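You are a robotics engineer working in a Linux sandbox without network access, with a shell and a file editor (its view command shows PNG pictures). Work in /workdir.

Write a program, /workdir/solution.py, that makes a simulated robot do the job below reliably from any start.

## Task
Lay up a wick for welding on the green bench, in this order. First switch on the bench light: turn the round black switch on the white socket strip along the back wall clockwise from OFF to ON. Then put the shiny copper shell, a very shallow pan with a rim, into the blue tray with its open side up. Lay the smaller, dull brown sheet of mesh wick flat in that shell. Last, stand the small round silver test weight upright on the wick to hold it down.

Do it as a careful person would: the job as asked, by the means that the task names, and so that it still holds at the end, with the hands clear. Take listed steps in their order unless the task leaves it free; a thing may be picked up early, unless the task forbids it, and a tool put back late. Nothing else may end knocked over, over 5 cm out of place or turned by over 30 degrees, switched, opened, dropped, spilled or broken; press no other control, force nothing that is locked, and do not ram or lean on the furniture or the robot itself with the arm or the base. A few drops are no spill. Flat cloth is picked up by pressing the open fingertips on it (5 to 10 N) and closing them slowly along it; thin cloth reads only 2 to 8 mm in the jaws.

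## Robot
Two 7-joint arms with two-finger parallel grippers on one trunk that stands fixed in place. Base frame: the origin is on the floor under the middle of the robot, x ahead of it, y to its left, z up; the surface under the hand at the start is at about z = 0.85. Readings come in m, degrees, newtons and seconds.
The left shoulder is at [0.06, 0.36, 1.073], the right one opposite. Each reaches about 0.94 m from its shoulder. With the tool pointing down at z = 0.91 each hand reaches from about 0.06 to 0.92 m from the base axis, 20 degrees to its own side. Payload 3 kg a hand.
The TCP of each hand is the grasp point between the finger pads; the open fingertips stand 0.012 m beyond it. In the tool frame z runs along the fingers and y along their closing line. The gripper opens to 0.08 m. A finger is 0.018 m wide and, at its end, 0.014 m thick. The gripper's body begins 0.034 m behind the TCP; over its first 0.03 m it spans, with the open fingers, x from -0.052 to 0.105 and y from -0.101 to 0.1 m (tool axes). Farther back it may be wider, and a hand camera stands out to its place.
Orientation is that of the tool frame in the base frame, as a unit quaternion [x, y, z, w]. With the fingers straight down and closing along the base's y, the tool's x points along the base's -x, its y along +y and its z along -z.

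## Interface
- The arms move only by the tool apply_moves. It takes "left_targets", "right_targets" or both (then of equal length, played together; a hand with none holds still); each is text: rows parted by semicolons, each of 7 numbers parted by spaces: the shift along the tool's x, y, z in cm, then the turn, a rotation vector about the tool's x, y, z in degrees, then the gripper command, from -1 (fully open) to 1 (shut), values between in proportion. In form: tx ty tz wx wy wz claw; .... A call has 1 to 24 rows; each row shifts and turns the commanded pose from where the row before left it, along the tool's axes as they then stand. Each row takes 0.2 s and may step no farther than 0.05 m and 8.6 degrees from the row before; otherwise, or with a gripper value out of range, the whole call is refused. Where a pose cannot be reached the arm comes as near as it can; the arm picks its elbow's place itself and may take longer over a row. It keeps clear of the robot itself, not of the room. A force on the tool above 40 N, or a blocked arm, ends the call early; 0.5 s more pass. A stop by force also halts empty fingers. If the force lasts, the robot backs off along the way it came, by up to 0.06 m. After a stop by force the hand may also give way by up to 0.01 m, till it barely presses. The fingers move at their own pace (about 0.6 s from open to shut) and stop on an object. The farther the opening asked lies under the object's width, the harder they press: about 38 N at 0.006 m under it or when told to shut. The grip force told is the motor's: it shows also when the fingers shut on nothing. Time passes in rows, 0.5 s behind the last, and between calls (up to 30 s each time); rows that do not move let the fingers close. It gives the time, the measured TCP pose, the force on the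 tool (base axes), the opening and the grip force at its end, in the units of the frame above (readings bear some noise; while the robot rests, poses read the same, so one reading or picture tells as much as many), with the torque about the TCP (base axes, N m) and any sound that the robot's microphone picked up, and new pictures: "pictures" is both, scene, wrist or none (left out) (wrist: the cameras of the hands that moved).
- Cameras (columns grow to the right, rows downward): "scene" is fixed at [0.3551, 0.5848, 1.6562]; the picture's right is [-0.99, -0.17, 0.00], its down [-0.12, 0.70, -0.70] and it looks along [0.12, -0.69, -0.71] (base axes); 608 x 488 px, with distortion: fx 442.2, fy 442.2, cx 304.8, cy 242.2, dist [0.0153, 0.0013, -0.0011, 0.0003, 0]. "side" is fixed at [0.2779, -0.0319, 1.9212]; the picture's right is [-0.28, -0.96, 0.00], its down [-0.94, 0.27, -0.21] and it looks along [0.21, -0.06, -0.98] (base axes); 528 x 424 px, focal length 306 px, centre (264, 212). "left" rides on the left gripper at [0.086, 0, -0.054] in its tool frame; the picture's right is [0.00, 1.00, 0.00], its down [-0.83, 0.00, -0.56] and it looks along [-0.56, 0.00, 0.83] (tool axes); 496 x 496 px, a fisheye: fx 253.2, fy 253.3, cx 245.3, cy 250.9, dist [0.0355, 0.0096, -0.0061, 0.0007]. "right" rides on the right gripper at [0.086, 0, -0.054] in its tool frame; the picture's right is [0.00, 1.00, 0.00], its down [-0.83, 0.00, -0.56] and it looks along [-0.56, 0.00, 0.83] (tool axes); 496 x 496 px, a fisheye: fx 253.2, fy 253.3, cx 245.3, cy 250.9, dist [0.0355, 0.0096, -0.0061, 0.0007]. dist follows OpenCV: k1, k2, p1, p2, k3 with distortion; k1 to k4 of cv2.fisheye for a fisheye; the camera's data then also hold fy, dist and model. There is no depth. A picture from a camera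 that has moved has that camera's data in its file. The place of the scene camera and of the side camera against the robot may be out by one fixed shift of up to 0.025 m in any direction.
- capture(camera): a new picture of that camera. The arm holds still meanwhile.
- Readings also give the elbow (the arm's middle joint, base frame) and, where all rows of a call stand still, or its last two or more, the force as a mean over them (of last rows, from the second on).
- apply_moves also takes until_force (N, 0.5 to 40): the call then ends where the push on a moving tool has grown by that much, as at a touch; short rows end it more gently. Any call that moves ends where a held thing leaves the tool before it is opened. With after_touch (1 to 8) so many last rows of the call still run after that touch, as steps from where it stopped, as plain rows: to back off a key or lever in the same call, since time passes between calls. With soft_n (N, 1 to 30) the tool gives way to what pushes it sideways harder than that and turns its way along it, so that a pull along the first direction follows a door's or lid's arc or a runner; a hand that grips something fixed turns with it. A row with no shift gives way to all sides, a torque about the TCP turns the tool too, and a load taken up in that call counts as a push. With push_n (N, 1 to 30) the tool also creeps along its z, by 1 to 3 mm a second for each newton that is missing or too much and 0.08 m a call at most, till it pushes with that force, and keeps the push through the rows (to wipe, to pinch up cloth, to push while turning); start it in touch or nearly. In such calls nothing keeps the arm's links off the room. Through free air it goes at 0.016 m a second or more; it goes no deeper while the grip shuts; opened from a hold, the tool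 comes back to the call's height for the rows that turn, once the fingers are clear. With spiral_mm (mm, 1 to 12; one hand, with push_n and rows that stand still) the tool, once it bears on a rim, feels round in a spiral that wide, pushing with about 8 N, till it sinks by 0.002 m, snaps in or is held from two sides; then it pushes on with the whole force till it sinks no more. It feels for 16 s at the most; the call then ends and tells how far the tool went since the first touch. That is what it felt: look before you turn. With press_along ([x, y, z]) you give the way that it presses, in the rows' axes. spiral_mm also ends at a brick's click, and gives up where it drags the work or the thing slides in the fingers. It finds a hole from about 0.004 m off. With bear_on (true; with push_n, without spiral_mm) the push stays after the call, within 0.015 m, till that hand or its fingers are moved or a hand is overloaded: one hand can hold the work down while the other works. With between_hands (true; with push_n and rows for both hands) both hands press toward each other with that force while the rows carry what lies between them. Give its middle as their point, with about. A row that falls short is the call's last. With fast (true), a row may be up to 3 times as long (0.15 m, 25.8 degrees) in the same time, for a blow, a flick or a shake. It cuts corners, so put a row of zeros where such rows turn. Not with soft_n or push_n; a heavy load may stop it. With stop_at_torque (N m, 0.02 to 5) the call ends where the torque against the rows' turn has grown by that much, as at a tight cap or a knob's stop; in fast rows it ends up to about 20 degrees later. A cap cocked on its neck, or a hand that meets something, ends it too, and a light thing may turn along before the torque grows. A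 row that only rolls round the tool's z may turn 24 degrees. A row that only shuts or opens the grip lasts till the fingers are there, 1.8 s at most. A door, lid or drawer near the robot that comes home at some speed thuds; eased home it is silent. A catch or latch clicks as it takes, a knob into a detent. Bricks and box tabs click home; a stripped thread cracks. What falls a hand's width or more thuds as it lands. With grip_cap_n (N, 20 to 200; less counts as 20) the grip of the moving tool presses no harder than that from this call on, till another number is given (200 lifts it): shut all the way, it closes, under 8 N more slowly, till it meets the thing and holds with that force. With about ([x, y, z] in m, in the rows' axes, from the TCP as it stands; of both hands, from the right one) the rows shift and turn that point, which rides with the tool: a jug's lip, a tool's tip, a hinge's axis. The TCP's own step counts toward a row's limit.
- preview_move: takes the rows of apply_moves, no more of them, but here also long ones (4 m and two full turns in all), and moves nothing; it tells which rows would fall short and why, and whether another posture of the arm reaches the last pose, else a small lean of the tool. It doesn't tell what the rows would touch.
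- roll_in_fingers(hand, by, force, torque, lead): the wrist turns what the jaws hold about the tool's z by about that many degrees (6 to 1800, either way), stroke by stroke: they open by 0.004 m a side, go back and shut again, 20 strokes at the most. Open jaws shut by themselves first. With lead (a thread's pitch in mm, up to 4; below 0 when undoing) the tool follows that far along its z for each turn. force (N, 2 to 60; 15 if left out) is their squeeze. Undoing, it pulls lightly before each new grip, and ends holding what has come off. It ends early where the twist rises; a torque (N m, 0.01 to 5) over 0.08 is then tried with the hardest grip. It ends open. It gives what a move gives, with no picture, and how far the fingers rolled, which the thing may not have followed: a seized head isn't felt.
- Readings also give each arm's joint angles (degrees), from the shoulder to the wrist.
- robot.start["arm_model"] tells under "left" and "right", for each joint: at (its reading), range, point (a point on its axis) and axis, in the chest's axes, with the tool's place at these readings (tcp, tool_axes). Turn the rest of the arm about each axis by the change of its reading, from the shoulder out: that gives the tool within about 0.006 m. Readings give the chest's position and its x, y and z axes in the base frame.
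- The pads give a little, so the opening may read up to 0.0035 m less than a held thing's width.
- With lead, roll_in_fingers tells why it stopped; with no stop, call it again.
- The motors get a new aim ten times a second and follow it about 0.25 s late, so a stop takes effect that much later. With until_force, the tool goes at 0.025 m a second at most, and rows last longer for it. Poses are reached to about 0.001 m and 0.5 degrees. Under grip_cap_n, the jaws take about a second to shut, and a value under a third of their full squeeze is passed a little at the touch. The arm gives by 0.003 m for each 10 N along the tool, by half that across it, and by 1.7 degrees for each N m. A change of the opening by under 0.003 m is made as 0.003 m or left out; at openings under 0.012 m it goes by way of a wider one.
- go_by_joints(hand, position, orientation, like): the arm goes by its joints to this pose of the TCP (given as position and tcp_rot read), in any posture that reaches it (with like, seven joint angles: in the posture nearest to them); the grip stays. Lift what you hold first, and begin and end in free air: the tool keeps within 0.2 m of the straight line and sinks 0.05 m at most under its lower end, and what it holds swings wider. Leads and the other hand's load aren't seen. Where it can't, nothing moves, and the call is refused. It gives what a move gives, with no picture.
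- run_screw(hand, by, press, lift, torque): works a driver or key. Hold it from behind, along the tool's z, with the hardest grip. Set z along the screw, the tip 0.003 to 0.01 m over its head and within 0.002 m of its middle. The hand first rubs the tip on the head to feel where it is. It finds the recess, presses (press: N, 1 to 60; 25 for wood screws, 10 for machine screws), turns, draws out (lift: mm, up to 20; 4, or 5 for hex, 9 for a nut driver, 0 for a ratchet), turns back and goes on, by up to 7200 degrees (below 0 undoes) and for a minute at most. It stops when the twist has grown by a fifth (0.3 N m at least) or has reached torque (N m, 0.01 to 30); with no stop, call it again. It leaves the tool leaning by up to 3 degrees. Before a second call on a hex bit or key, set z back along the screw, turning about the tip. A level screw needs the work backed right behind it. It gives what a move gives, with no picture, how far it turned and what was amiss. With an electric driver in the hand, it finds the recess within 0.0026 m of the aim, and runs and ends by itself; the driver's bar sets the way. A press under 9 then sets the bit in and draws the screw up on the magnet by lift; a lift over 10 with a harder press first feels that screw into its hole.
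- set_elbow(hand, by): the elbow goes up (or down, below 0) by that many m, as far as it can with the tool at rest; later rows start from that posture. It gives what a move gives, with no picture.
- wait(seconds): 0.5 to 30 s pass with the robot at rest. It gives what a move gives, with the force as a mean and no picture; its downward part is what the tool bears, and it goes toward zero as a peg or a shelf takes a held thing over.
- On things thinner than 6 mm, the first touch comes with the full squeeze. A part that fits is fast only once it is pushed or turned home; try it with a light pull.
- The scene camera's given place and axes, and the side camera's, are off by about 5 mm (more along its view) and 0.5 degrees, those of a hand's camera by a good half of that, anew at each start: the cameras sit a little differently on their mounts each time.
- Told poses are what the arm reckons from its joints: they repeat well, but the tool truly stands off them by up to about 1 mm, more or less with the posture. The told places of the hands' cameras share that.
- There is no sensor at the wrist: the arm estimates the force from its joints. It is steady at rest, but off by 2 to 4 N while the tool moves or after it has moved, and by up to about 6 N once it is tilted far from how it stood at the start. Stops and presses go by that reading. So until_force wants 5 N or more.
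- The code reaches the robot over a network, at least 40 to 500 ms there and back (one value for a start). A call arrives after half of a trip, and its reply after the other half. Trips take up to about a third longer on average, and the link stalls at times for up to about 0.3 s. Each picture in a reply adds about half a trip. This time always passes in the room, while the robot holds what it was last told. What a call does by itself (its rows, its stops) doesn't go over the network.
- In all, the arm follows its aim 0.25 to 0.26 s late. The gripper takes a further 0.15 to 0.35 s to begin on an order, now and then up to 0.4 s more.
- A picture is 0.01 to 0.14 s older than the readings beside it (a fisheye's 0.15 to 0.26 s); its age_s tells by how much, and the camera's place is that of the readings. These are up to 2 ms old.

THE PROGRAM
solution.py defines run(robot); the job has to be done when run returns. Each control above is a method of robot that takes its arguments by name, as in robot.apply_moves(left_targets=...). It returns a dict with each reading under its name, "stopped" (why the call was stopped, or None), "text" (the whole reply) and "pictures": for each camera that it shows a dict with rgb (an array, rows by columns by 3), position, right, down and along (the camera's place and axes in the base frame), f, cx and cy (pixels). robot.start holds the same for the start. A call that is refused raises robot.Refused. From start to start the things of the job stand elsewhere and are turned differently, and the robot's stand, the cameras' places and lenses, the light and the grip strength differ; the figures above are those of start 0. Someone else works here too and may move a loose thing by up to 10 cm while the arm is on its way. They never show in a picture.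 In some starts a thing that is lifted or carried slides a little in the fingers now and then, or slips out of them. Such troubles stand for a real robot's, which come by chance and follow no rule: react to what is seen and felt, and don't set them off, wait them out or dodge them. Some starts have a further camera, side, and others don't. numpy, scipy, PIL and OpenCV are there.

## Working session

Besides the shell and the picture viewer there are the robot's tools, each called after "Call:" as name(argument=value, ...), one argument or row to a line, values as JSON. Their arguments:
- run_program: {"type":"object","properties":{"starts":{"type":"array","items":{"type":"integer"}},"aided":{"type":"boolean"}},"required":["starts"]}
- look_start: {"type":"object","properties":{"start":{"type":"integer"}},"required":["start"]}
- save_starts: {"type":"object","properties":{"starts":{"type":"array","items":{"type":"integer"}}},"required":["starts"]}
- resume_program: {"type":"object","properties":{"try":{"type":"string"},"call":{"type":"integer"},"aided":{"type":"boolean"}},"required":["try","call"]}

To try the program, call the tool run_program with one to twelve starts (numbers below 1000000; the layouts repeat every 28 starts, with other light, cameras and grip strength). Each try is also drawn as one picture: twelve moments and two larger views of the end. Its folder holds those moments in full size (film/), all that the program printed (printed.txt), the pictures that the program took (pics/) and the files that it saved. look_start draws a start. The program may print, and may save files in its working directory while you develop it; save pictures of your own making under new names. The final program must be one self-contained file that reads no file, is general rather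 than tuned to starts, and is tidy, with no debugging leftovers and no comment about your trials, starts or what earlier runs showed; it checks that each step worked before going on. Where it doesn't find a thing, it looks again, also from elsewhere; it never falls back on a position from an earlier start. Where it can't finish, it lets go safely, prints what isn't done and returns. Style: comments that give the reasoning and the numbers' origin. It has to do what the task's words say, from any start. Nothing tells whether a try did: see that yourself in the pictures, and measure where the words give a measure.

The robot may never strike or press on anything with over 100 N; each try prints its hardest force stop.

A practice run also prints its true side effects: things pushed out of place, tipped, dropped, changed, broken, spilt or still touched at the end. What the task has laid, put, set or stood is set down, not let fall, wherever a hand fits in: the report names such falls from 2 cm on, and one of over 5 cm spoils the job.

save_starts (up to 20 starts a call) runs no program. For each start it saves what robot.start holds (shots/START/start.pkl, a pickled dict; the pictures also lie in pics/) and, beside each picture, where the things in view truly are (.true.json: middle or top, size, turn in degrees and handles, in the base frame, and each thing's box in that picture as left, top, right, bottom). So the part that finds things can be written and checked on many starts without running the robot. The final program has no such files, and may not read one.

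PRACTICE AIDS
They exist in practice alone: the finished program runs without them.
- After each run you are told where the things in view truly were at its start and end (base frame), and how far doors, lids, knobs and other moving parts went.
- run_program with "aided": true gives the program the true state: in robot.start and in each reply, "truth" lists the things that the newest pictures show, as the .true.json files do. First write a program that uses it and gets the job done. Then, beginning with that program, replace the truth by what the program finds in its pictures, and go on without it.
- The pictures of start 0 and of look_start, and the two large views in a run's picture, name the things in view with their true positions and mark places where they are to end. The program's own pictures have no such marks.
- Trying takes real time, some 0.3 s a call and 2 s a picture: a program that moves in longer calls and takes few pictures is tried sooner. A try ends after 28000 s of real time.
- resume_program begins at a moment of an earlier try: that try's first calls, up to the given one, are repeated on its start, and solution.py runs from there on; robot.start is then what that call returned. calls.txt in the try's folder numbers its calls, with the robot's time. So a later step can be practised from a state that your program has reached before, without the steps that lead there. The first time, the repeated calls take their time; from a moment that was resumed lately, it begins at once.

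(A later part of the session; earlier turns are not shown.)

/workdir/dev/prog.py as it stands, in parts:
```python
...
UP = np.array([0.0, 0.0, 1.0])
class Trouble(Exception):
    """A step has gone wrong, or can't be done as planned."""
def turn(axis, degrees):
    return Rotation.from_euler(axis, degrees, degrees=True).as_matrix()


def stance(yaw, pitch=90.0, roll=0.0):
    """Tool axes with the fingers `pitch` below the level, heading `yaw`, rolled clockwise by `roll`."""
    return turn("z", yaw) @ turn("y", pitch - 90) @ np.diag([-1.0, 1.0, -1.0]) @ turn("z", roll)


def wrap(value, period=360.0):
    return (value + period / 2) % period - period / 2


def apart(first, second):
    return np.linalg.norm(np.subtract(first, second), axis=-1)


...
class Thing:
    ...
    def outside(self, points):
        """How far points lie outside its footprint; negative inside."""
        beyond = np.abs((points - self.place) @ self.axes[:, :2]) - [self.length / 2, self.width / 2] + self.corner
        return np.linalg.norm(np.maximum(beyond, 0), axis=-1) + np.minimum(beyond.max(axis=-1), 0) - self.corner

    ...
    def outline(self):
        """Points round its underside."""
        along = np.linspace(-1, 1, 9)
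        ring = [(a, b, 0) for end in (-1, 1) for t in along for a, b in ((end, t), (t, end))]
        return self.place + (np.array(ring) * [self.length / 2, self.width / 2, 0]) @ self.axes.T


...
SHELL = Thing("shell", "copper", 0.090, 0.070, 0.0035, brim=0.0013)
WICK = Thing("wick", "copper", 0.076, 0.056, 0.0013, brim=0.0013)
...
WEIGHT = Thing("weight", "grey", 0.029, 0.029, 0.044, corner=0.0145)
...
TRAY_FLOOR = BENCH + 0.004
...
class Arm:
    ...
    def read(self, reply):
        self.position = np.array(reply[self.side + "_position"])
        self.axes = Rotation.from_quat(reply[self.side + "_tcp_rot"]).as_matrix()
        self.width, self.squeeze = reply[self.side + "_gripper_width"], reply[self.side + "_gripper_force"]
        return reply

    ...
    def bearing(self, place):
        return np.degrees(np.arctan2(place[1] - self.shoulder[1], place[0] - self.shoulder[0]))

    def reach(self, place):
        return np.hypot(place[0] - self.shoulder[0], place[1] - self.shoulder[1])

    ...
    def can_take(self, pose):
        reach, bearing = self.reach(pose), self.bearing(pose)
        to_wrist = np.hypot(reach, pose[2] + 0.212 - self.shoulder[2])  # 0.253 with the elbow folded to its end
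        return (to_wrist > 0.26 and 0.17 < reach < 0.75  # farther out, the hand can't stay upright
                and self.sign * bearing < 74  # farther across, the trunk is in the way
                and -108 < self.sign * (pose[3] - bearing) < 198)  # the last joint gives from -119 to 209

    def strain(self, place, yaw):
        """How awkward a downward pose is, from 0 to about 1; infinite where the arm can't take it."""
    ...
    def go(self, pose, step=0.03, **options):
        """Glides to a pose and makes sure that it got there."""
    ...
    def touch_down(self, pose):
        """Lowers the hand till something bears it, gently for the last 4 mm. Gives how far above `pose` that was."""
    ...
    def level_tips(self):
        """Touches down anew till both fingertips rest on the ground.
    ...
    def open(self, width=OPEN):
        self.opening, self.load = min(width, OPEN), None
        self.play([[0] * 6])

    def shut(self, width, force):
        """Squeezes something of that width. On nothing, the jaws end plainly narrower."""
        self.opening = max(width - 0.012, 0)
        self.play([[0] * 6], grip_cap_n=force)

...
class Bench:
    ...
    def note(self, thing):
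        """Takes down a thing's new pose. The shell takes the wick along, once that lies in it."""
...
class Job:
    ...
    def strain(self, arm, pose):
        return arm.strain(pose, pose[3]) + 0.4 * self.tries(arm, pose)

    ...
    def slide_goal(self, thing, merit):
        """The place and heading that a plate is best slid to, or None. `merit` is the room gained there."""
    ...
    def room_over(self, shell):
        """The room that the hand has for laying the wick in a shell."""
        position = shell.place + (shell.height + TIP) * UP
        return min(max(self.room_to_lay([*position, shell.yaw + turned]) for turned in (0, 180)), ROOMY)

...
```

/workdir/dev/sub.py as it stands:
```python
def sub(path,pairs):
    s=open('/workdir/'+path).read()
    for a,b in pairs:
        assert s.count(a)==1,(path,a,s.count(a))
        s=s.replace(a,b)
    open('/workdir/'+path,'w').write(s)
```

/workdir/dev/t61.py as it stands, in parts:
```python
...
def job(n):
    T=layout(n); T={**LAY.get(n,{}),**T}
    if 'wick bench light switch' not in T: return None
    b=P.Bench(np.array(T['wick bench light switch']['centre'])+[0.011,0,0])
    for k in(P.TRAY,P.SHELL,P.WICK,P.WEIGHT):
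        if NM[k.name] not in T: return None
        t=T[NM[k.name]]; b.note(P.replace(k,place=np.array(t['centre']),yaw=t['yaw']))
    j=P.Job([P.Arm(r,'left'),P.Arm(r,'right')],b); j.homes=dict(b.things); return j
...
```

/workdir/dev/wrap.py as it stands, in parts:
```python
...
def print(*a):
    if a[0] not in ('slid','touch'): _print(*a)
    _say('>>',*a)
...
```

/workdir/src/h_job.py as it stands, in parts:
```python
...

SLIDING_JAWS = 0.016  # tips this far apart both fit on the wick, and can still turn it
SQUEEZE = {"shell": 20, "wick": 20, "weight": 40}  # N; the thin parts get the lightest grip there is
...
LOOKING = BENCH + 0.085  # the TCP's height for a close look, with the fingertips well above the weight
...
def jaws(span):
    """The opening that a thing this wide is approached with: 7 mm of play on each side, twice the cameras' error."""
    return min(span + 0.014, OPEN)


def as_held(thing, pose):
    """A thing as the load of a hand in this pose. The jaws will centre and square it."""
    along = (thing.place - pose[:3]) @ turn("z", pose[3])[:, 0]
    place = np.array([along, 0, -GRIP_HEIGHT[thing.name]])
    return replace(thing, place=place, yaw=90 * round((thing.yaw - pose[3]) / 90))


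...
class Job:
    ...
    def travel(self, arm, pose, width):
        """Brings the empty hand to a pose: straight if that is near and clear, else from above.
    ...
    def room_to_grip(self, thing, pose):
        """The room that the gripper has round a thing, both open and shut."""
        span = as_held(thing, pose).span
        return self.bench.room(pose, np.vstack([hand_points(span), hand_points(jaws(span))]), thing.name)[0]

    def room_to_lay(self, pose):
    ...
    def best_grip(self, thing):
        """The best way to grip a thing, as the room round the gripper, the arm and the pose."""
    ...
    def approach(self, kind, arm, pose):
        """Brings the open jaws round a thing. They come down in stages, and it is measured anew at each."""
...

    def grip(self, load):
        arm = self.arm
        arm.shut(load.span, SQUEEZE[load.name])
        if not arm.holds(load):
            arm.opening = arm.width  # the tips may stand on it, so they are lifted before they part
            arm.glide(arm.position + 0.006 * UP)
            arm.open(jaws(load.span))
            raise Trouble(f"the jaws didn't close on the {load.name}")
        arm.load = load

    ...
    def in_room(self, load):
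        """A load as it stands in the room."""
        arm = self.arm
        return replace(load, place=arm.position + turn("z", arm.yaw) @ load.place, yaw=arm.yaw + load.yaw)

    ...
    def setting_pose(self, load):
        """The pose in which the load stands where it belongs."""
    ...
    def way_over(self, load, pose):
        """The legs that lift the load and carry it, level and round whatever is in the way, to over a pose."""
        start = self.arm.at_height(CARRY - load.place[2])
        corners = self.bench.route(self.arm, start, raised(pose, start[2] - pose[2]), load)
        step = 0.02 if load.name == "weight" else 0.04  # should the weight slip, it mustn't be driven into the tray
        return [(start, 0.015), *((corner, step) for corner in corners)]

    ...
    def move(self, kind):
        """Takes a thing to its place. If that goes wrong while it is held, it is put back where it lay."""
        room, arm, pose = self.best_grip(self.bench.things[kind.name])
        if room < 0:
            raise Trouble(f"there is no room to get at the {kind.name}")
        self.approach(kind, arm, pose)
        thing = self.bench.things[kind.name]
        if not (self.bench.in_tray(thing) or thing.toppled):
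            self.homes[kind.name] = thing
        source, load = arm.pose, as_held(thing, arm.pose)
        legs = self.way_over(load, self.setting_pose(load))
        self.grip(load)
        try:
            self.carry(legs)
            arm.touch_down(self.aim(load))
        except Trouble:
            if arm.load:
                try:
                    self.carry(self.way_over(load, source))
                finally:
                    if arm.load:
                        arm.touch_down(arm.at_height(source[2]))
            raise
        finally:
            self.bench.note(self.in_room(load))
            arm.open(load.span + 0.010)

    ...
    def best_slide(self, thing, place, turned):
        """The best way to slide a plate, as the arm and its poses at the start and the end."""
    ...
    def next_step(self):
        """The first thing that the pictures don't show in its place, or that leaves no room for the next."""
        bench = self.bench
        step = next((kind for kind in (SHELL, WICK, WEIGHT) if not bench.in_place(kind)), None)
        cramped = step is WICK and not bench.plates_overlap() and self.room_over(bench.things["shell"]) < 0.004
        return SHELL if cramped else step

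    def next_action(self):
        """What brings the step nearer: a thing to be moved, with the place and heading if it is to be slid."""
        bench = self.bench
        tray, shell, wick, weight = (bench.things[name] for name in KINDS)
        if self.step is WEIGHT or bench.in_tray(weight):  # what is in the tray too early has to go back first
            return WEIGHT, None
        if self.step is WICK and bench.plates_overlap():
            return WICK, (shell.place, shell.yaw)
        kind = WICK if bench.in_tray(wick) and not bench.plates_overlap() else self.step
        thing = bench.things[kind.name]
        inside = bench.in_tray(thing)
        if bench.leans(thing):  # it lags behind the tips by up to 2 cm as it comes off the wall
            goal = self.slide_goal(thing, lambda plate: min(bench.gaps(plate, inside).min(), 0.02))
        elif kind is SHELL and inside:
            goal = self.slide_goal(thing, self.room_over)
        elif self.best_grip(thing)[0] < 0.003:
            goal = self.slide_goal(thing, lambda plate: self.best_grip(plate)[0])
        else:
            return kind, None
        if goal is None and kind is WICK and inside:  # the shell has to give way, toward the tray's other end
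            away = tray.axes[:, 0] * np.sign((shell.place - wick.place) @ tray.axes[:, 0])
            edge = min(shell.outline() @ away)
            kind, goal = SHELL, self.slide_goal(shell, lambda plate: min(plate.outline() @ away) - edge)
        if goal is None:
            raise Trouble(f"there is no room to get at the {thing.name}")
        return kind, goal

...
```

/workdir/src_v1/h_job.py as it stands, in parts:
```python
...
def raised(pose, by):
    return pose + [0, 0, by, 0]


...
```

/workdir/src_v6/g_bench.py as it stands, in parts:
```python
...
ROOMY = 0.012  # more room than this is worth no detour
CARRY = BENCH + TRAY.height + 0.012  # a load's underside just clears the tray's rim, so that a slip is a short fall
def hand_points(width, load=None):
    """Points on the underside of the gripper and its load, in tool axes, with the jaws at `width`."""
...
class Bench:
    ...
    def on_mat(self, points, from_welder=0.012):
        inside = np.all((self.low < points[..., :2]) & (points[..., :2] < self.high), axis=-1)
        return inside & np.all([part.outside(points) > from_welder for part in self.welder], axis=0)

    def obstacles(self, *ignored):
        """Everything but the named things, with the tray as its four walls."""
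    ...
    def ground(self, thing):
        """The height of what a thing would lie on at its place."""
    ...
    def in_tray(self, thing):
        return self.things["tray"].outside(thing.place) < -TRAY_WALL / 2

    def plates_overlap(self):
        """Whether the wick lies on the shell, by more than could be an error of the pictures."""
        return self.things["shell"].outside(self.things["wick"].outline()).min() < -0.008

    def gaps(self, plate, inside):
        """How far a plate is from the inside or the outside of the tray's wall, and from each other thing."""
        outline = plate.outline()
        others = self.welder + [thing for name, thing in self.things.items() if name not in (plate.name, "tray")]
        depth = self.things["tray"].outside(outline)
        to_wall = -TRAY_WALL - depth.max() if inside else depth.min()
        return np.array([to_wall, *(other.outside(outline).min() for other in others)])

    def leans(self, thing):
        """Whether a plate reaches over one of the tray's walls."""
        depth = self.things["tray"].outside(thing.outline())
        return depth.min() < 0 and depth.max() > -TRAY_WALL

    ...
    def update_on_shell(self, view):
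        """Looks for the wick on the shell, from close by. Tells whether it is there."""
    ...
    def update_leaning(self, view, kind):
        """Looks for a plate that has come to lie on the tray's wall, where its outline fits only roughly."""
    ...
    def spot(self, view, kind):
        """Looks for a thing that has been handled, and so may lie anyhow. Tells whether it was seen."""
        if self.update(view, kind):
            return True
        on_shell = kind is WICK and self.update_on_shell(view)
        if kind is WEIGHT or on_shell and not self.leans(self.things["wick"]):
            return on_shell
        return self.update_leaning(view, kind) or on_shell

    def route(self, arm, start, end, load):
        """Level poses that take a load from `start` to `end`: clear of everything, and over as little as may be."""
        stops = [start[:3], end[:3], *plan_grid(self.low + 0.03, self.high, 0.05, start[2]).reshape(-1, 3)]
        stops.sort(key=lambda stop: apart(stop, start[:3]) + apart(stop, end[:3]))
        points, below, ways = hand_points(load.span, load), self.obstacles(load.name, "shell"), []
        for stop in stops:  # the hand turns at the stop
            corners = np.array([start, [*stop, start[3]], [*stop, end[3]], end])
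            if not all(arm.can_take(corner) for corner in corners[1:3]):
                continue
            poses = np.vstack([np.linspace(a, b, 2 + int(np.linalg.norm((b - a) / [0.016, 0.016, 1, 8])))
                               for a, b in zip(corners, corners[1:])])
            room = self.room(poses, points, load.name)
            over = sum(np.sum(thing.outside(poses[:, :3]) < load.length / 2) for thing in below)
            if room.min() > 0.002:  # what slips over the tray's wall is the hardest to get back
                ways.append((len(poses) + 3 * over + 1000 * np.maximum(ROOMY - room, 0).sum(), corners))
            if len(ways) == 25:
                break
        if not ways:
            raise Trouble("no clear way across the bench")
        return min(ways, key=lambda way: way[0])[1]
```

Call:
resume_program(
  try="040_start7025",
  call=231,
  aided=true,
)

```text
start 7025: the program ran to its end; ended at 715 s after 210 calls; force stops 0; side effects: none; picture: runs/042_start7025/film.png
truly, at the start (base frame, m): wick bench light switch middle [0.929, 0.03, 1.05], turned to 0.0 degrees (shut 0.0, open 90.0); clean shell middle [0.416, -0.172, 0.852], turned 177.0 degrees; wick tray top [0.384, 0.094, 0.854], turned 18.0 degrees; mesh wick middle [0.264, 0.271, 0.851], turned -42.0 degrees; test weight middle [0.469, 0.293, 0.872], turned -76.0 degrees; spot welder power switch middle [0.548, -0.17, 0.91], turned to 0.0 degrees (shut 0.0, open 90.0); spot welder ram middle [0.635, -0.4, 1.049], slid to -0.0 (shut 0.0, open 0.04); spot welder lever middle [0.673, -0.451, 1.172], turned to -0.0 degrees (shut 0.0, open 75.0)
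truly, at the end (base frame, m): wick bench light switch middle [0.929, 0.03, 1.05], turned to 90.0 degrees (shut 0.0, open 90.0); clean shell middle [0.386, 0.103, 0.856], turned -162.0 degrees; wick tray top [0.384, 0.095, 0.854], turned 18.0 degrees; mesh wick middle [0.386, 0.103, 0.858], turned -163.0 degrees; test weight middle [0.469, 0.293, 0.872], turned -76.0 degrees; wick tray middle [0.384, 0.095, 0.864], turned 18.0 degrees; wick bench shells drawer middle [0.437, 0.074, 0.638], slid to 0.0 (shut 0.0, open 0.384); spot welder power switch middle [0.548, -0.17, 0.91], turned to 0.0 degrees (shut 0.0, open 90.0); contact thermometer middle [0.375, 0.814, 0.862], turned 70.0 degrees
truly, parts that move: wick bench light switch turns from 0 (shut) to 90 (open) degrees: 0 at the start, 0 to 90 on the way, 90 at the end; spot welder power switch turns from 0 (shut) to 90 (open) degrees: 0 at the start, 0 to 0 on the way, 0 at the end; spot welder ram slides from 0 (shut) to 40 (open) mm: -0 at the start, -0 to -0 on the way, -0 at the end; spot welder lever turns from 0 (shut) to 75 (open) degrees: -0 at the start, -0 to -0 on the way, -0 at the end; wick bench shells drawer slides from 0 (shut) to 384 (open) mm: 0 at the start, 0 to 0 on the way, 0 at the end; wick bench powder drawer slides from 0 (shut) to 384 (open) mm: 0 at the start, 0 to 0 on the way, 0 at the end
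from -76.0 to 90: left 0.0 width 55.1 43.7 True shell 1.0 [0. 1.] rel [0. 0. 2.] -76.0
from -76.0 to 60: left 0.0 width 44.6 0.0 False shell 0.0 [1. 1.] rel [-3. -1.  2.] -76.0
from -76.0 to 45: left 0.1 width 55.1 55.1 True shell 0.0 [2. 1.] rel [ 2. -1.  2.] 45.0
from 45.0 to 30: left 0.0 width 55.1 55.1 True shell 0.0 [-1.  0.] rel [0. 0. 2.] 30.0
from 30.0 to 20: left 0.2 width 55.1 55.1 True shell 0.0 [0. 0.] rel [-0. -1.  2.] 20.0
from 20.0 to 10: left 0.0 width 55.1 55.1 True shell 0.0 [1. 0.] rel [2. 0. 2.] 10.0
from 10.0 to -8: left 0.1 width 55.1 55.1 True shell 0.0 [0. 0.] rel [0. 0. 2.] -8.0
from -8.0 to -25: left 0.0 width 55.1 55.1 True shell 0.0 [0. 0.] rel [-0. -1.  2.] -25.0
from -25.0 to -70: left -0.1 width 55.1 44.6 True shell 0.0 [0. 0.] rel [-1. -2.  2.] -25.0
from -25.0 to 0: left 0.3 width 55.1 55.1 True shell 0.0 [0. 1.] rel [0. 1. 2.] 0.0
from 0.0 to 12: left 0.1 width 55.1 55.1 True shell -1.0 [-1.  3.] rel [1. 2. 2.] 13.0
from 13.0 to 0: left -0.3 width 55.1 55.1 True shell 0.0 [0. 1.] rel [0. 0. 2.] -1.0
```

```bash
cd /workdir/dev && cat t78.py; echo ------; cat t80.py; echo -----; cat t73.py; nproc
```

```text
from t61 import *
import sys,collections
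def sim(n,seed,verbose=False):
    rng=np.random.default_rng(seed*100+n); j=job(n)
    if j is None: return None
    b=j.bench; tr=b.things['tray']
    def put(name,place,yaw): b.things[name]=P.replace(b.things[name],place=np.array([*place[:2],0]),yaw=yaw); b.things[name]=P.replace(b.things[name],place=np.array([*place[:2],b.ground(b.things[name])]))
    mode=seed%3
    if mode==0: put('shell',tr.place+tr.axes@[rng.uniform(-.13,.13),rng.uniform(-.1,.1),0],rng.uniform(0,180))
    else:
        put('shell',tr.place+tr.axes@[rng.uniform(-.04,.04),rng.uniform(-.012,.012),0],tr.yaw+90*rng.integers(2))
        put('wick',tr.place+tr.axes@[rng.uniform(-.12,.12),rng.uniform(-.09,.09),0],rng.uniform(0,180))
    for t in('shell','wick'):
        if not b.on_mat(b.things[t].outline(),0.003).all() and (t=='shell' or mode): return None
    log=[]
    for it in range(14):
        j.step=j.next_step()
        if j.step is P.WEIGHT or j.step is None: return log
        try:
            k,goal=j.next_action(); t=b.things[k.name]
            if goal:
                turned=P.wrap(goal[1]-t.yaw,180); j.best_slide(t,goal[0],turned)
                put(k.name,goal[0]+[*rng.normal(0,.002,2),0],t.yaw+turned*rng.uniform(.7,1)); log.append('s'+k.name[0])
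            else:
                room,arm,pose=j.best_grip(t)
                if room<0: raise P.Trouble('no room to grip')
                j.arm=arm; arm.position=pose[:3]; arm.axes=P.stance(pose[3])
                if not b.in_tray(t): j.homes[k.name]=t
                load=P.as_held(t,arm.pose); p=j.setting_pose(load); j.way_over(load,p)
                arm.position=p[:3]; arm.axes=P.stance(p[3]); t=j.in_room(load); put(k.name,t.place,t.yaw); log.append('m'+k.name[0]+('' if j.step is k else '!'))
        except P.Trouble as e:
            log.append(str(e)); 
            if verbose: print(e)
            break
        if verbose: print(log[-1],[(((b.things[x].place-tr.place)@tr.axes*1000).round()[:2],round(P.wrap(b.things[x].yaw-tr.yaw,180))) for x in('shell','wick')])
    return log+['FAIL',[(((b.things[x].place-tr.place)@tr.axes*1000).round()[:2].tolist(),round(P.wrap(b.things[x].yaw-tr.yaw,180))) for x in('shell','wick')]]
if __name__=='__main__':
  if len(sys.argv)>3: sim(int(sys.argv[1]),int(sys.argv[2]),True); sys.exit()
  c=collections.Counter()
  for seed in range(int(sys.argv[1]),int(sys.argv[2])):
    for n in range(28):
        r_=sim(n,seed)
        if r_ is None: continue
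        c['FAIL' if 'FAIL' in r_ else len(r_)]+=1
        if 'FAIL' in r_ or len(r_)>6: print(n,seed,r_,flush=True)
  print(c)
------
from t61 import *
# which places can a thing be fetched from?
for n,ys in((25,np.arange(0.16,0.33,0.02)),(18,np.arange(-0.52,-0.2,0.02))):
  for k in(P.SHELL,P.WEIGHT):
    print(n,k.name)
    for x in(0.26,0.28,0.30,0.32):
        row=''
        for y in ys:
            j=job(n); b=j.bench; j.step=k
            for nm,p in(('wick',(0.3,0.0)),('weight',(0.3,-0.1)),('shell',(0.3,0.1))): b.things[nm]=P.replace(b.things[nm],place=np.array([*p,0.85]))
            if k is P.WEIGHT:
                b.note(P.replace(b.things['shell'],place=b.things['tray'].place,yaw=b.things['tray'].yaw)); b.note(P.replace(b.things['wick'],place=b.things['tray'].place,yaw=b.things['tray'].yaw))
            b.note(P.replace(b.things[k.name],place=np.array([x,y,.85]),yaw=90))
            try:
                kk,goal=j.next_action()
                if goal: j.best_slide(b.things[kk.name],goal[0],0); row+='s'
                else: r,a,p=j.best_grip(b.things[kk.name]); row+=a.side[0] if a else '#'
            except P.Trouble as e: row+='#'
        print(x,row)
-----
from t61 import *
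import copy
class Stop(Exception): pass
def plan_slide(j,thing,place,yaw):
    got={}
    def tr(arm,pose,w): got.update(arm=arm,pose=pose); raise Stop
    j.travel=tr
    try: j.slide(thing,place,yaw)
    except Stop:
        p=got['pose'].copy(); p[2]=thing.place[2]+thing.height+P.TIP
        return j.bench.room(p,P.hand_points(P.SLIDING_JAWS),'shell','wick')[0],((p[:3]-thing.place)@thing.axes)[:2]
if __name__=='__main__':
  rng=np.random.default_rng(1)
  for n,k in((10,P.SHELL),(11,P.SHELL),(21,P.SHELL),(12,P.WICK),(5,P.WICK),(8,P.WICK)):
    out=[]
    for dx in(0,.004,.008,.012):
        j=job(n); b=j.bench; j.step=k
        if k is P.WICK: b.note(P.replace(b.things['shell'],place=b.things['tray'].place,yaw=b.things['tray'].yaw))
        t=b.things[k.name]; b.note(P.replace(t,place=t.place+[dx,0,0])); t0=time.time()
        try:
            kk,goal=j.next_action()
            if goal:
                r,o=plan_slide(j,b.things[kk.name],*goal); out.append(f'{r*1000:.0f} {np.round(o*1000)} {time.time()-t0:.1f}s')
            else: out.append('grip')
        except P.Trouble as e: out.append(str(e))
    print(n,out)
2
```

```bash
cd /workdir && cp -r src src_v7 && cat > dev/ed1.py <<'E'
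from sub import sub
sub('src/h_job.py',[
('''        """The room that the gripper has round a thing, both open and shut."""
        span = as_held(thing, pose).span
        return self.bench.room(pose, np.vstack([hand_points(span), hand_points(jaws(span))]), thing.name)[0]
''','''        """The room that the gripper has round a thing, both open and shut, and that the thing has once lifted."""
        load = as_held(thing, pose)
        lifted = replace(load, place=load.place + (CARRY - thing.place[2]) * UP)
        points = np.vstack([hand_points(load.span, lifted), hand_points(jaws(load.span))])
        return self.bench.room(pose, points, thing.name, *["shell"] * on_shell(thing))[0]
'''),
('''def as_held(thing, pose):''','''def on_shell(thing):
    return bool(thing.place[2] > TRAY_FLOOR)


def as_held(thing, pose):'''),
('''    def grip(self, load):
''','''    def straddle(self, arm, pose):
        """Stands the fingertips on the shell, on either side of the wick that lies askew on it."""
        self.tried.append((arm, pose[3]))
        self.travel(arm, raised(pose, LOOKING - pose[2]), SHELL.width - 0.004)  # so that both come down on its rim
        arm.go(raised(pose, 0.035), until_force=8)
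        if abs(arm.touch_down(pose)) > 0.0025:
            raise Trouble("the fingertips didn't come down on the shell")
        arm.level_tips()

    def grip(self, load):
'''),
('''        self.approach(kind, arm, pose)
        thing = self.bench.things[kind.name]
''','''        if kind is WICK and on_shell(self.bench.things["wick"]):
            self.straddle(arm, pose)
        else:
            self.approach(kind, arm, pose)
        thing = self.bench.things[kind.name]
'''),
('''        if self.step is WICK and bench.plates_overlap():
            return WICK, (shell.place, shell.yaw)
''','''        if self.step is WICK and bench.plates_overlap():
            # The wick slides well under the tips but hardly turns. So it is slid to the middle, then gripped anew.
            if apart(wick.place[:2], shell.place[:2]) > 0.003:
                return WICK, (shell.place, wick.yaw)
            return WICK, None if self.best_grip(wick)[0] > 0.002 else (shell.place, shell.yaw)
'''),
('''SLIDING_JAWS = 0.016  # tips this far apart both fit on the wick, and can still turn it''','''SLIDING_JAWS = 0.016  # tips this far apart both fit on the wick, and the camera can see it between them'''),
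])
sub('src/g_bench.py',[
('''            if room.min() > 0.002:  # what slips over the tray's wall is the hardest to get back
                ways.append((len(poses) + 3 * over + 1000 * np.maximum(ROOMY - room, 0).sum(), corners))
''','''            askew = np.sum((tray.outside(poses[:, :3]) < 0) & (abs(poses[:, 3] - end[3]) > 5))
            # What slips over the tray's wall is the hardest to get back, and next what lands in it askew.
            if room.min() > min(0.002, room[0] - 0.001):
                ways.append((len(poses) + 3 * over + askew + 1000 * np.maximum(ROOMY - room, 0).sum(), corners))
'''),
('''        points, below, ways = hand_points(load.span, load), self.obstacles(load.name, "shell"), []
''','''        points, below = hand_points(load.span, load), self.obstacles(load.name, "shell")
        tray, ways = self.things["tray"], []
'''),
])
sub('src/g_bench.py',[('''        on_shell = kind is WICK and self.update_on_shell(view)
        if kind is WEIGHT or on_shell and not self.leans(self.things["wick"]):
            return on_shell
        return self.update_leaning(view, kind) or on_shell
''','''        stacked = kind is WICK and self.update_on_shell(view)
        if kind is WEIGHT or stacked and not self.leans(self.things["wick"]):
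            return stacked
        return self.update_leaning(view, kind) or stacked
''')])
E
cd dev && python ed1.py && cd .. && sh dev/build.sh src/z_dbg.py && cd dev && python t61.py | cut -c1-110 > /tmp/new61.txt; cat /tmp/new61.txt | awk 'NR%3==0'
cat > t84.py <<'E'
from t61 import *
import collections
def sim(n,seed,verbose=False):
    rng=np.random.default_rng(seed*100+n); j=job(n)
    if j is None: return None
    b=j.bench; tr=b.things['tray']
    def put(name,place,yaw): b.things[name]=P.replace(b.things[name],place=np.array([*place[:2],0]),yaw=yaw); b.things[name]=P.replace(b.things[name],place=np.array([*place[:2],b.ground(b.things[name])]))
    name=('shell','wick','weight')[seed%3]; moved=False; info=None
    log=[]
    for it in range(14):
        j.step=j.next_step()
        if j.step is None: return log
        if j.step.name==name and not moved:
            moved=True; t=b.things[name]
            for _ in range(200):
                p=t.place+rng.uniform(.02,.1)*P.turn('z',rng.uniform(0,360))[:,0]; u=P.replace(t,place=p,yaw=t.yaw+rng.uniform(-10,10))
                if b.on_mat(u.outline(),0.005).all() and b.gaps(u,False).min()>0.005: put(name,p,u.yaw); info=(name,p[:2].round(3).tolist(),round(u.yaw),b.gaps(u,False).round(3).tolist()[:3]); break
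        try:
            k,goal=j.next_action(); t=b.things[k.name]
            if goal:
                turned=P.wrap(goal[1]-t.yaw,180); j.best_slide(t,goal[0],turned)
                put(k.name,goal[0]+[*rng.normal(0,.002,2),0],t.yaw+turned*rng.uniform(.7,1)); log.append('s'+k.name[0])
            else:
                room,arm,pose=j.best_grip(t)
                if room<0: raise P.Trouble(f'no room to grip {k.name} {room:.4f}')
                j.arm=arm; arm.position=pose[:3]; arm.axes=P.stance(pose[3])
                if not b.in_tray(t): j.homes[k.name]=t
                load=P.as_held(t,arm.pose); p=j.setting_pose(load); j.way_over(load,p)
                arm.position=p[:3]; arm.axes=P.stance(p[3]); t=j.in_room(load); put(k.name,t.place,t.yaw); log.append('m'+k.name[0]+('' if j.step is k else '!'))
        except P.Trouble as e:
            log.append(str(e)); break
    if verbose: return j
    return log+['FAIL',info]
if __name__=='__main__':
  c=collections.Counter()
  for seed in range(int(sys.argv[1]),int(sys.argv[2])):
    for n in range(28):
        r_=sim(n,seed)
        if r_ is None: continue
        c['FAIL' if 'FAIL' in r_ else len(r_)]+=1
        if 'FAIL' in r_ or len(r_)>5: print(n,seed,r_,flush=True)
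  print(c)
E
export OMP_NUM_THREADS=1 OPENBLAS_NUM_THREADS=1; (timeout 500 python t84.py 0 6 > /tmp/a.txt &  timeout 500 python t84.py 6 12 > /tmp/b.txt; wait); cat /tmp/a.txt /tmp/b.txt | cut -c1-170
```

```text
 2 | shell  12.0 l r0.61 sh 0 | wick  12.0 l r0.52 sh 0 | weight  12.0 r r0.51 sh 0
 5 | shell  12.0 l r0.64 sh 0 | wick   2.0 l r0.37 sh10 | weight  12.0 r r0.64 sh 0
 8 | shell  12.0 r r0.37 sh 0 | wick   2.0 l r0.39 sh 0 | weight  12.0 l r0.43 sh 0
11 | shell -19.3 l r0.68 sh 0 | wick  12.0 l r0.56 sh 0 | weight  12.0 l r0.49 sh 0
14 | shell  12.0 r r0.40 sh 0 | wick  12.0 l r0.54 sh 0 | weight  12.0 l r0.57 sh 0
17 | shell  12.0 r r0.36 sh 0 | wick  12.0 l r0.56 sh 0 | weight  12.0 l r0.44 sh 0
20 | shell  12.0 r r0.29 sh 0 | wick  12.0 l r0.60 sh 0 | weight  12.0 l r0.37 sh 0
23 -
26 | shell  12.0 l r0.73 sh 0 | wick none | weight  12.0 r r0.68 sh 0
7 0 ['no clear way across the bench', 'FAIL', ('shell', [0.393, -0.435], -75, [0.403, 0.188, 0.189])]
Counter({3: 126, 4: 34, 'FAIL': 1, 5: 1})
0 10 ['ms', 'there is no room to get at the wick', 'FAIL', ('wick', [0.302, 0.028], 153, [0.037, 0.253, 0.278])]
Counter({3: 118, 4: 43, 'FAIL': 1})
```

```bash
cd /workdir/dev && cat > t85.py <<'E'
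from t84 import *
j=sim(7,0,True); b=j.bench
print([(t.name,t.place.round(3)[:2].tolist(),round(t.yaw)) for t in b.things.values()]); print([(w.name,w.place.round(3)[:2].tolist()) for w in b.welder[:2]])
t=b.things['shell']; room,arm,pose=j.best_grip(t); print(room,arm.side,pose,arm.reach(pose),arm.bearing(pose))
load=P.as_held(t,arm.pose); sp=j.setting_pose(load); print(sp,arm.pose,arm.reach(sp),arm.bearing(sp))
j=sim(0,10,True); b=j.bench
print([(t.name,t.place.round(3)[:2].tolist(),round(t.yaw)) for t in b.things.values()]); print([(w.name,w.place.round(3)[:2].tolist()) for w in b.welder[:2]])
t=b.things['wick']; print(j.best_grip(t),j.room_over(b.things['shell']))
for a in j.arms: print(a.side,a.reach(t.place),a.bearing(t.place),a.reach(b.things['shell'].place),a.bearing(b.things['shell'].place))
g=j.slide_goal(t,lambda p:j.best_grip(p)[0]); print(g)
E
python t85.py
```

```text
[('tray', [0.544, 0.139], -148), ('shell', [0.393, -0.435], -75), ('wick', [0.432, -0.089], 0), ('weight', [0.507, -0.038], -17)]
[('box', [0.73, -0.27]), ('power knob', [0.595, -0.27])]
0.012 right [  0.3929  -0.4351   0.862  -75.4863] 0.3414012463204212 -12.730768123779477
[  0.5504   0.1288   0.866  -58.    ] [  0.3929  -0.4351   0.862  -75.4863] 0.6923876409175922 44.898442902708155
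[('tray', [0.47, 0.019], -115), ('shell', [0.47, 0.019], 155), ('wick', [0.302, 0.028], 153), ('weight', [0.303, 0.026], -126)]
[('box', [0.681, -0.22]), ('power knob', [0.545, -0.22])]
[np.float64(0.0020000000000000434), <prog.Arm object at 0x7f1633a4fed0>, array([  0.3024,   0.0282,   0.862 , 332.9675])] 0.012
left 0.4110057786520346 -53.845865327524315 0.5334146792130865 -39.75193496379307
right 0.45765487299778007 58.0064019589301 0.5583432815034134 42.735491230883014
None
```

```bash
cd /workdir && cat > dev/ed2.py <<'E'
from sub import sub
sub('src/g_bench.py',[
('''        for stop in stops:  # the hand turns at the stop
            corners = np.array([start, [*stop, start[3]], [*stop, end[3]], end])
            if not all(arm.can_take(corner) for corner in corners[1:3]):
''','''        headings = (start[3], end[3]), (end[3], end[3]), (start[3], start[3])
        for (first, last), stop in itertools.product(headings, stops):  # it turns at the stop, or else at either end
            corners = np.array([start, [*start[:3], first], [*stop, first], [*stop, last], [*end[:3], last], end])
            if not all(arm.can_take(corner) for corner in corners[1:-1]):
'''),
('''            poses = np.vstack([np.linspace(a, b, 2 + int(np.linalg.norm((b - a) / [0.016, 0.016, 1, 8])))
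                               for a, b in zip(corners, corners[1:])])
''','''            poses = np.vstack([np.linspace(a, b, 2 + int(np.linalg.norm((b - a) / [0.016, 0.016, 1, 8])))
                               for a, b in zip(corners, corners[1:])])
'''),
])
E
cd dev && python ed2.py && cd .. && sh dev/build.sh src/z_dbg.py && sed -n '/def route/,$p' src/g_bench.py; cd dev; export OMP_NUM_THREADS=1 OPENBLAS_NUM_THREADS=1; sed -i 's/and b.gaps(u,False).min()>0.005:/and b.gaps(u,False).min()>0.005 and (name=="weight" or u.outside(b.things["weight"].place)>0.02):/' t84.py;  (timeout 560 python t84.py 0 12 > /tmp/a.txt &  timeout 560 python t84.py 12 24 > /tmp/b.txt; wait); cat /tmp/a.txt /tmp/b.txt | cut -c1-170
```

```text
    def route(self, arm, start, end, load):
        """Level poses that take a load from `start` to `end`: clear of everything, and over as little as may be."""
        stops = [start[:3], end[:3], *plan_grid(self.low + 0.03, self.high, 0.05, start[2]).reshape(-1, 3)]
        stops.sort(key=lambda stop: apart(stop, start[:3]) + apart(stop, end[:3]))
        points, below = hand_points(load.span, load), self.obstacles(load.name, "shell")
        tray, ways = self.things["tray"], []
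        headings = (start[3], end[3]), (end[3], end[3]), (start[3], start[3])
        for (first, last), stop in itertools.product(headings, stops):  # it turns at the stop, or else at either end
            corners = np.array([start, [*start[:3], first], [*stop, first], [*stop, last], [*end[:3], last], end])
            if not all(arm.can_take(corner) for corner in corners[1:-1]):
                continue
            poses = np.vstack([np.linspace(a, b, 2 + int(np.linalg.norm((b - a) / [0.016, 0.016, 1, 8])))
                               for a, b in zip(corners, corners[1:])])
            room = self.room(poses, points, load.name)
            over = sum(np.sum(thing.outside(poses[:, :3]) < load.length / 2) for thing in below)
            askew = np.sum((tray.outside(poses[:, :3]) < 0) & (abs(poses[:, 3] - end[3]) > 5))
            # What slips over the tray's wall is the hardest to get back, and next what lands in it askew.
            if room.min() > min(0.002, room[0] - 0.001):
                ways.append((len(poses) + 3 * over + askew + 1000 * np.maximum(ROOMY - room, 0).sum(), corners))
            if len(ways) == 25:
                break
        if not ways:
            raise Trouble("no clear way across the bench")
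        return min(ways, key=lambda way: way[0])[1]
```

```bash
cd /workdir/dev && python - <<'E'
s=open('t78.py').read()
s=s.replace("put(k.name,goal[0]+[*rng.normal(0,.002,2),0],t.yaw+turned*rng.uniform(.7,1))","put(k.name,t.place+(goal[0]-t.place)*(.6 if k is P.WICK and abs(turned)>20 else 1)+[*rng.normal(0,.0015,2),0],t.yaw+turned*(rng.uniform(.1,.25) if k is P.WICK else rng.uniform(.4,.9)))")
s=s.replace("range(14)","range(20)").replace("len(r_)>6","len(r_)>7")
open('t78.py','w').write(s)
E
export OMP_NUM_THREADS=1 OPENBLAS_NUM_THREADS=1; time (timeout 560 python t78.py 1 3 > /tmp/a.txt &  timeout 560 python t78.py 4 6 > /tmp/b.txt; wait); cat /tmp/a.txt /tmp/b.txt | cut -c1-220
```

```text
8 1 ['ss', 'sw', 'there is no room to get at the wick', 'FAIL', [([59.0, -1.0], -56), ([-47.0, 6.0], -63)]]
22 1 ['ss', 'sw', 'sw', 'sw', 'sw', 'sw', 'sw', 'sw', 'sw', 'mw!', 'ss', 'mw']
25 1 ['ss', 'sw', 'sw', 'sw', 'sw', 'sw', 'mw!', 'ss', 'mw']
5 2 ['ss', 'sw', 'there is no room to get at the wick', 'FAIL', [([56.0, 10.0], -53), ([-45.0, -11.0], -48)]]
22 2 ['ss', 'there is no room to slide the wick', 'FAIL', [([-58.0, 0.0], -61), ([88.0, 71.0], -69)]]
24 2 ['ss', 'there is no room to get at the wick', 'FAIL', [([52.0, -8.0], -52), ([-94.0, 53.0], 22)]]
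Counter({2: 30, 5: 7, 3: 5, 'FAIL': 4, 6: 1, 7: 1, 12: 1, 9: 1})
16 4 ['ss', 'there is no room to get at the wick', 'FAIL', [([-50.0, 1.0], -48), ([22.0, -67.0], 31)]]
26 4 ['sw', 'sw', 'sw', 'sw', 'sw', 'sw', 'sw', 'sw', 'sw', 'sw', 'sw', 'sw', 'sw', 'sw', 'sw', 'sw', 'sw', 'sw', 'sw', 'sw', 'FAIL', [([3.0, -8.0], 0), ([2.0, -10.0], 3)]]
3 5 ['ss', 'ss', 'there is no room to get at the wick', 'FAIL', [([-51.0, -9.0], 0), ([3.0, 72.0], 16)]]
8 5 ['ss', 'sw', 'there is no room to get at the wick', 'FAIL', [([59.0, -9.0], -55), ([-50.0, -0.0], 19)]]
12 5 ['ss', 'sw', 'there is no room to get at the wick', 'FAIL', [([58.0, -16.0], -90), ([-39.0, -11.0], -46)]]
21 5 ['ss', 'there is no room to get at the wick', 'FAIL', [([54.0, -3.0], -52), ([-106.0, 60.0], 39)]]
26 5 ['ss', 'sw', 'sw', 'sw', 'sw', 'sw', 'mw!', 'ss', 'ss', 'mw']
Counter({2: 30, 5: 10, 'FAIL': 6, 3: 2, 1: 1, 10: 1})
real	2m51.294s
user	5m14.991s
sys	0m1.174s
```

Call:
run_program(
  starts=[7017,7025],
  aided=true,
)

```text
start 7017: the program ran to its end; ended at 231 s after 119 calls; force stops 0; side effects: none; picture: runs/043_start7017/film.png
truly, at the start (base frame, m): wick bench light switch middle [0.929, -0.02, 1.05], turned to 0.0 degrees (shut 0.0, open 90.0); clean shell middle [0.423, -0.336, 0.852], turned -178.0 degrees; wick tray top [0.454, 0.216, 0.854], turned -168.0 degrees; mesh wick middle [0.366, -0.106, 0.851], turned -7.0 degrees; test weight middle [0.242, -0.04, 0.872], turned 173.0 degrees; spot welder lever middle [0.673, -0.501, 1.172], turned to -0.0 degrees (shut 0.0, open 75.0); spot welder ram middle [0.635, -0.45, 1.049], slid to -0.0 (shut 0.0, open 0.04); spot welder power switch middle [0.548, -0.22, 0.91], turned to 0.0 degrees (shut 0.0, open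 90.0); wick tray middle [0.454, 0.216, 0.864], turned -168.0 degrees; powder can middle [0.765, -0.319, 1.574], turned -92.0 degrees; powder can middle [0.764, -0.435, 1.574], turned -87.0 degrees
truly, at the end (base frame, m): wick bench light switch middle [0.929, -0.02, 1.05], turned to 90.0 degrees (shut 0.0, open 90.0); clean shell middle [0.454, 0.217, 0.856], turned -168.0 degrees; wick tray top [0.454, 0.216, 0.854], turned -168.0 degrees; mesh wick middle [0.454, 0.217, 0.858], turned 12.0 degrees; test weight middle [0.455, 0.216, 0.881], turned 171.0 degrees; wick tray middle [0.454, 0.216, 0.864], turned -168.0 degrees; spot welder lever middle [0.673, -0.501, 1.172], turned to -0.0 degrees (shut 0.0, open 75.0); spot welder ram middle [0.635, -0.45, 1.049], slid to -0.0 (shut 0.0, open 0.04); hand brush middle [0.29, -0.811, 0.889], turned 90.0 degrees; powder spoon middle [0.39, -0.73, 0.857], turned -10.0 degrees; spot welder power switch middle [0.548, -0.22, 0.91], turned to 0.0 degrees (shut 0.0, open 90.0)
truly, parts that move: wick bench light switch turns from 0 (shut) to 90 (open) degrees: 0 at the start, 0 to 90 on the way, 90 at the end; spot welder lever turns from 0 (shut) to 75 (open) degrees: -0 at the start, -0 to -0 on the way, -0 at the end; spot welder ram slides from 0 (shut) to 40 (open) mm: -0 at the start, -0 to -0 on the way, -0 at the end; spot welder power switch turns from 0 (shut) to 90 (open) degrees: 0 at the start, 0 to 0 on the way, 0 at the end; wick bench shells drawer slides from 0 (shut) to 384 (open) mm: 0 at the start, 0 to 0 on the way, 0 at the end
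With the shell: the shell isn't where it was seen
END wick [0. 0. 2.] yaw 0 tilt 0 | weight [-0.8  1.2 23. ] tilt 0 | shell [-0. -1. -8.] 0
Done: the light switched on, the shell in the tray, the wick in the shell, the weight upright on the wick

start 7025: the program ran to its end; ended at 320 s after 192 calls; force stops 0; side effects: none; picture: runs/043_start7025/film.png
truly, at the start (base frame, m): wick bench light switch middle [0.929, 0.03, 1.05], turned to 0.0 degrees (shut 0.0, open 90.0); clean shell middle [0.416, -0.172, 0.852], turned 177.0 degrees; wick tray top [0.384, 0.094, 0.854], turned 18.0 degrees; mesh wick middle [0.264, 0.271, 0.851], turned -42.0 degrees; test weight middle [0.469, 0.293, 0.872], turned -76.0 degrees; spot welder power switch middle [0.548, -0.17, 0.91], turned to 0.0 degrees (shut 0.0, open 90.0); spot welder ram middle [0.635, -0.4, 1.049], slid to -0.0 (shut 0.0, open 0.04); spot welder lever middle [0.673, -0.451, 1.172], turned to -0.0 degrees (shut 0.0, open 75.0)
truly, at the end (base frame, m): wick bench light switch middle [0.929, 0.03, 1.05], turned to 90.0 degrees (shut 0.0, open 90.0); clean shell middle [0.384, 0.094, 0.856], turned 108.0 degrees; wick tray top [0.384, 0.094, 0.854], turned 18.0 degrees; mesh wick middle [0.384, 0.095, 0.858], turned -72.0 degrees; test weight middle [0.385, 0.095, 0.881], turned -71.0 degrees; wick tray middle [0.384, 0.094, 0.864], turned 18.0 degrees; spot welder power switch middle [0.548, -0.17, 0.91], turned to 0.0 degrees (shut 0.0, open 90.0); hand brush middle [0.29, -0.761, 0.889], turned 90.0 degrees; spot welder lever middle [0.673, -0.451, 1.172], turned to -0.0 degrees (shut 0.0, open 75.0); spot welder ram middle [0.635, -0.4, 1.049], slid to -0.0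 (shut 0.0, open 0.04); powder spoon middle [0.39, -0.68, 0.857], turned -10.0 degrees; powder cup middle [0.43, -0.77, 0.888], turned 90.0 degrees
truly, parts that move: wick bench light switch turns from 0 (shut) to 90 (open) degrees: 0 at the start, 0 to 90 on the way, 90 at the end; spot welder power switch turns from 0 (shut) to 90 (open) degrees: 0 at the start, 0 to 0 on the way, 0 at the end; spot welder ram slides from 0 (shut) to 40 (open) mm: -0 at the start, -0 to -0 on the way, -0 at the end; spot welder lever turns from 0 (shut) to 75 (open) degrees: -0 at the start, -0 to -0 on the way, -0 at the end; wick bench shells drawer slides from 0 (shut) to 384 (open) mm: 0 at the start, 0 to 0 on the way, 0 at the end; wick bench powder drawer slides from 0 (shut) to 384 (open) mm: 0 at the start, 0 to 0 on the way, 0 at the end
With the shell: the shell slipped out of the fingers
With the wick: the wick slipped out of the fingers
With the weight: the weight slipped out of the fingers
With the weight: the weight slipped out of the fingers
END wick [ 1.  -0.3  2. ] yaw 0 tilt 0 | weight [-0.3 -1.  23. ] tilt 0 | shell [ 0.  0. -8.] 0
Done: the light switched on, the shell in the tray, the wick in the shell, the weight upright on the wick
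```

```bash
cd /workdir/dev && cat > t85.py <<'E'
from t61 import *
j=job(26); b=j.bench; tr=b.things['tray']
print([(t.name,t.place.round(3)[:2].tolist(),round(t.yaw)) for t in b.things.values()]); print([(w.name,w.place.round(3)[:2].tolist()) for w in b.welder[:2]])
for dy in range(0,180,15):
    b.note(P.replace(b.things['shell'],place=tr.place,yaw=tr.yaw+dy)); s=b.things['shell']; j.step=P.WICK
    print(dy,round(j.room_over(s),4),j.best_grip(b.things['wick'])[0],[round(a.strain(s.place+.015*P.UP,s.yaw+t),2) for a in j.arms for t in (0,180)])
E
python t85.py
```

```text
[('tray', [0.472, -0.136], -86), ('shell', [0.33, -0.317], 74), ('wick', [0.274, -0.016], -61), ('weight', [0.382, 0.239], 97)]
[('box', [0.681, -0.17]), ('power knob', [0.545, -0.17])]
0 -0.0208 -inf [np.float64(0.31), inf, inf, np.float64(0.22)]
15 -0.0233 -inf [np.float64(0.26), inf, np.float64(0.33), np.float64(0.27)]
30 -0.0185 -inf [np.float64(0.21), np.float64(0.81), np.float64(0.28), np.float64(0.32)]
45 -0.0069 0.012 [np.float64(0.22), np.float64(0.76), np.float64(0.23), np.float64(0.37)]
60 0.0045 0.012 [np.float64(0.27), np.float64(0.71), np.float64(0.18), np.float64(0.42)]
75 0.0031 0.012 [np.float64(0.32), np.float64(0.66), np.float64(0.13), np.float64(0.47)]
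90 -0.0003 0.012 [np.float64(0.37), np.float64(0.61), np.float64(0.08), np.float64(0.52)]
105 0.0026 0.012 [np.float64(0.42), np.float64(0.56), np.float64(0.03), np.float64(0.57)]
120 -0.0122 0.012 [np.float64(0.47), np.float64(0.51), np.float64(0.02), np.float64(0.62)]
135 -0.0157 -inf [np.float64(0.52), np.float64(0.46), np.float64(0.07), inf]
150 -0.0219 -inf [inf, np.float64(0.41), np.float64(0.12), inf]
165 -0.0229 -inf [inf, np.float64(0.36), np.float64(0.17), inf]
```

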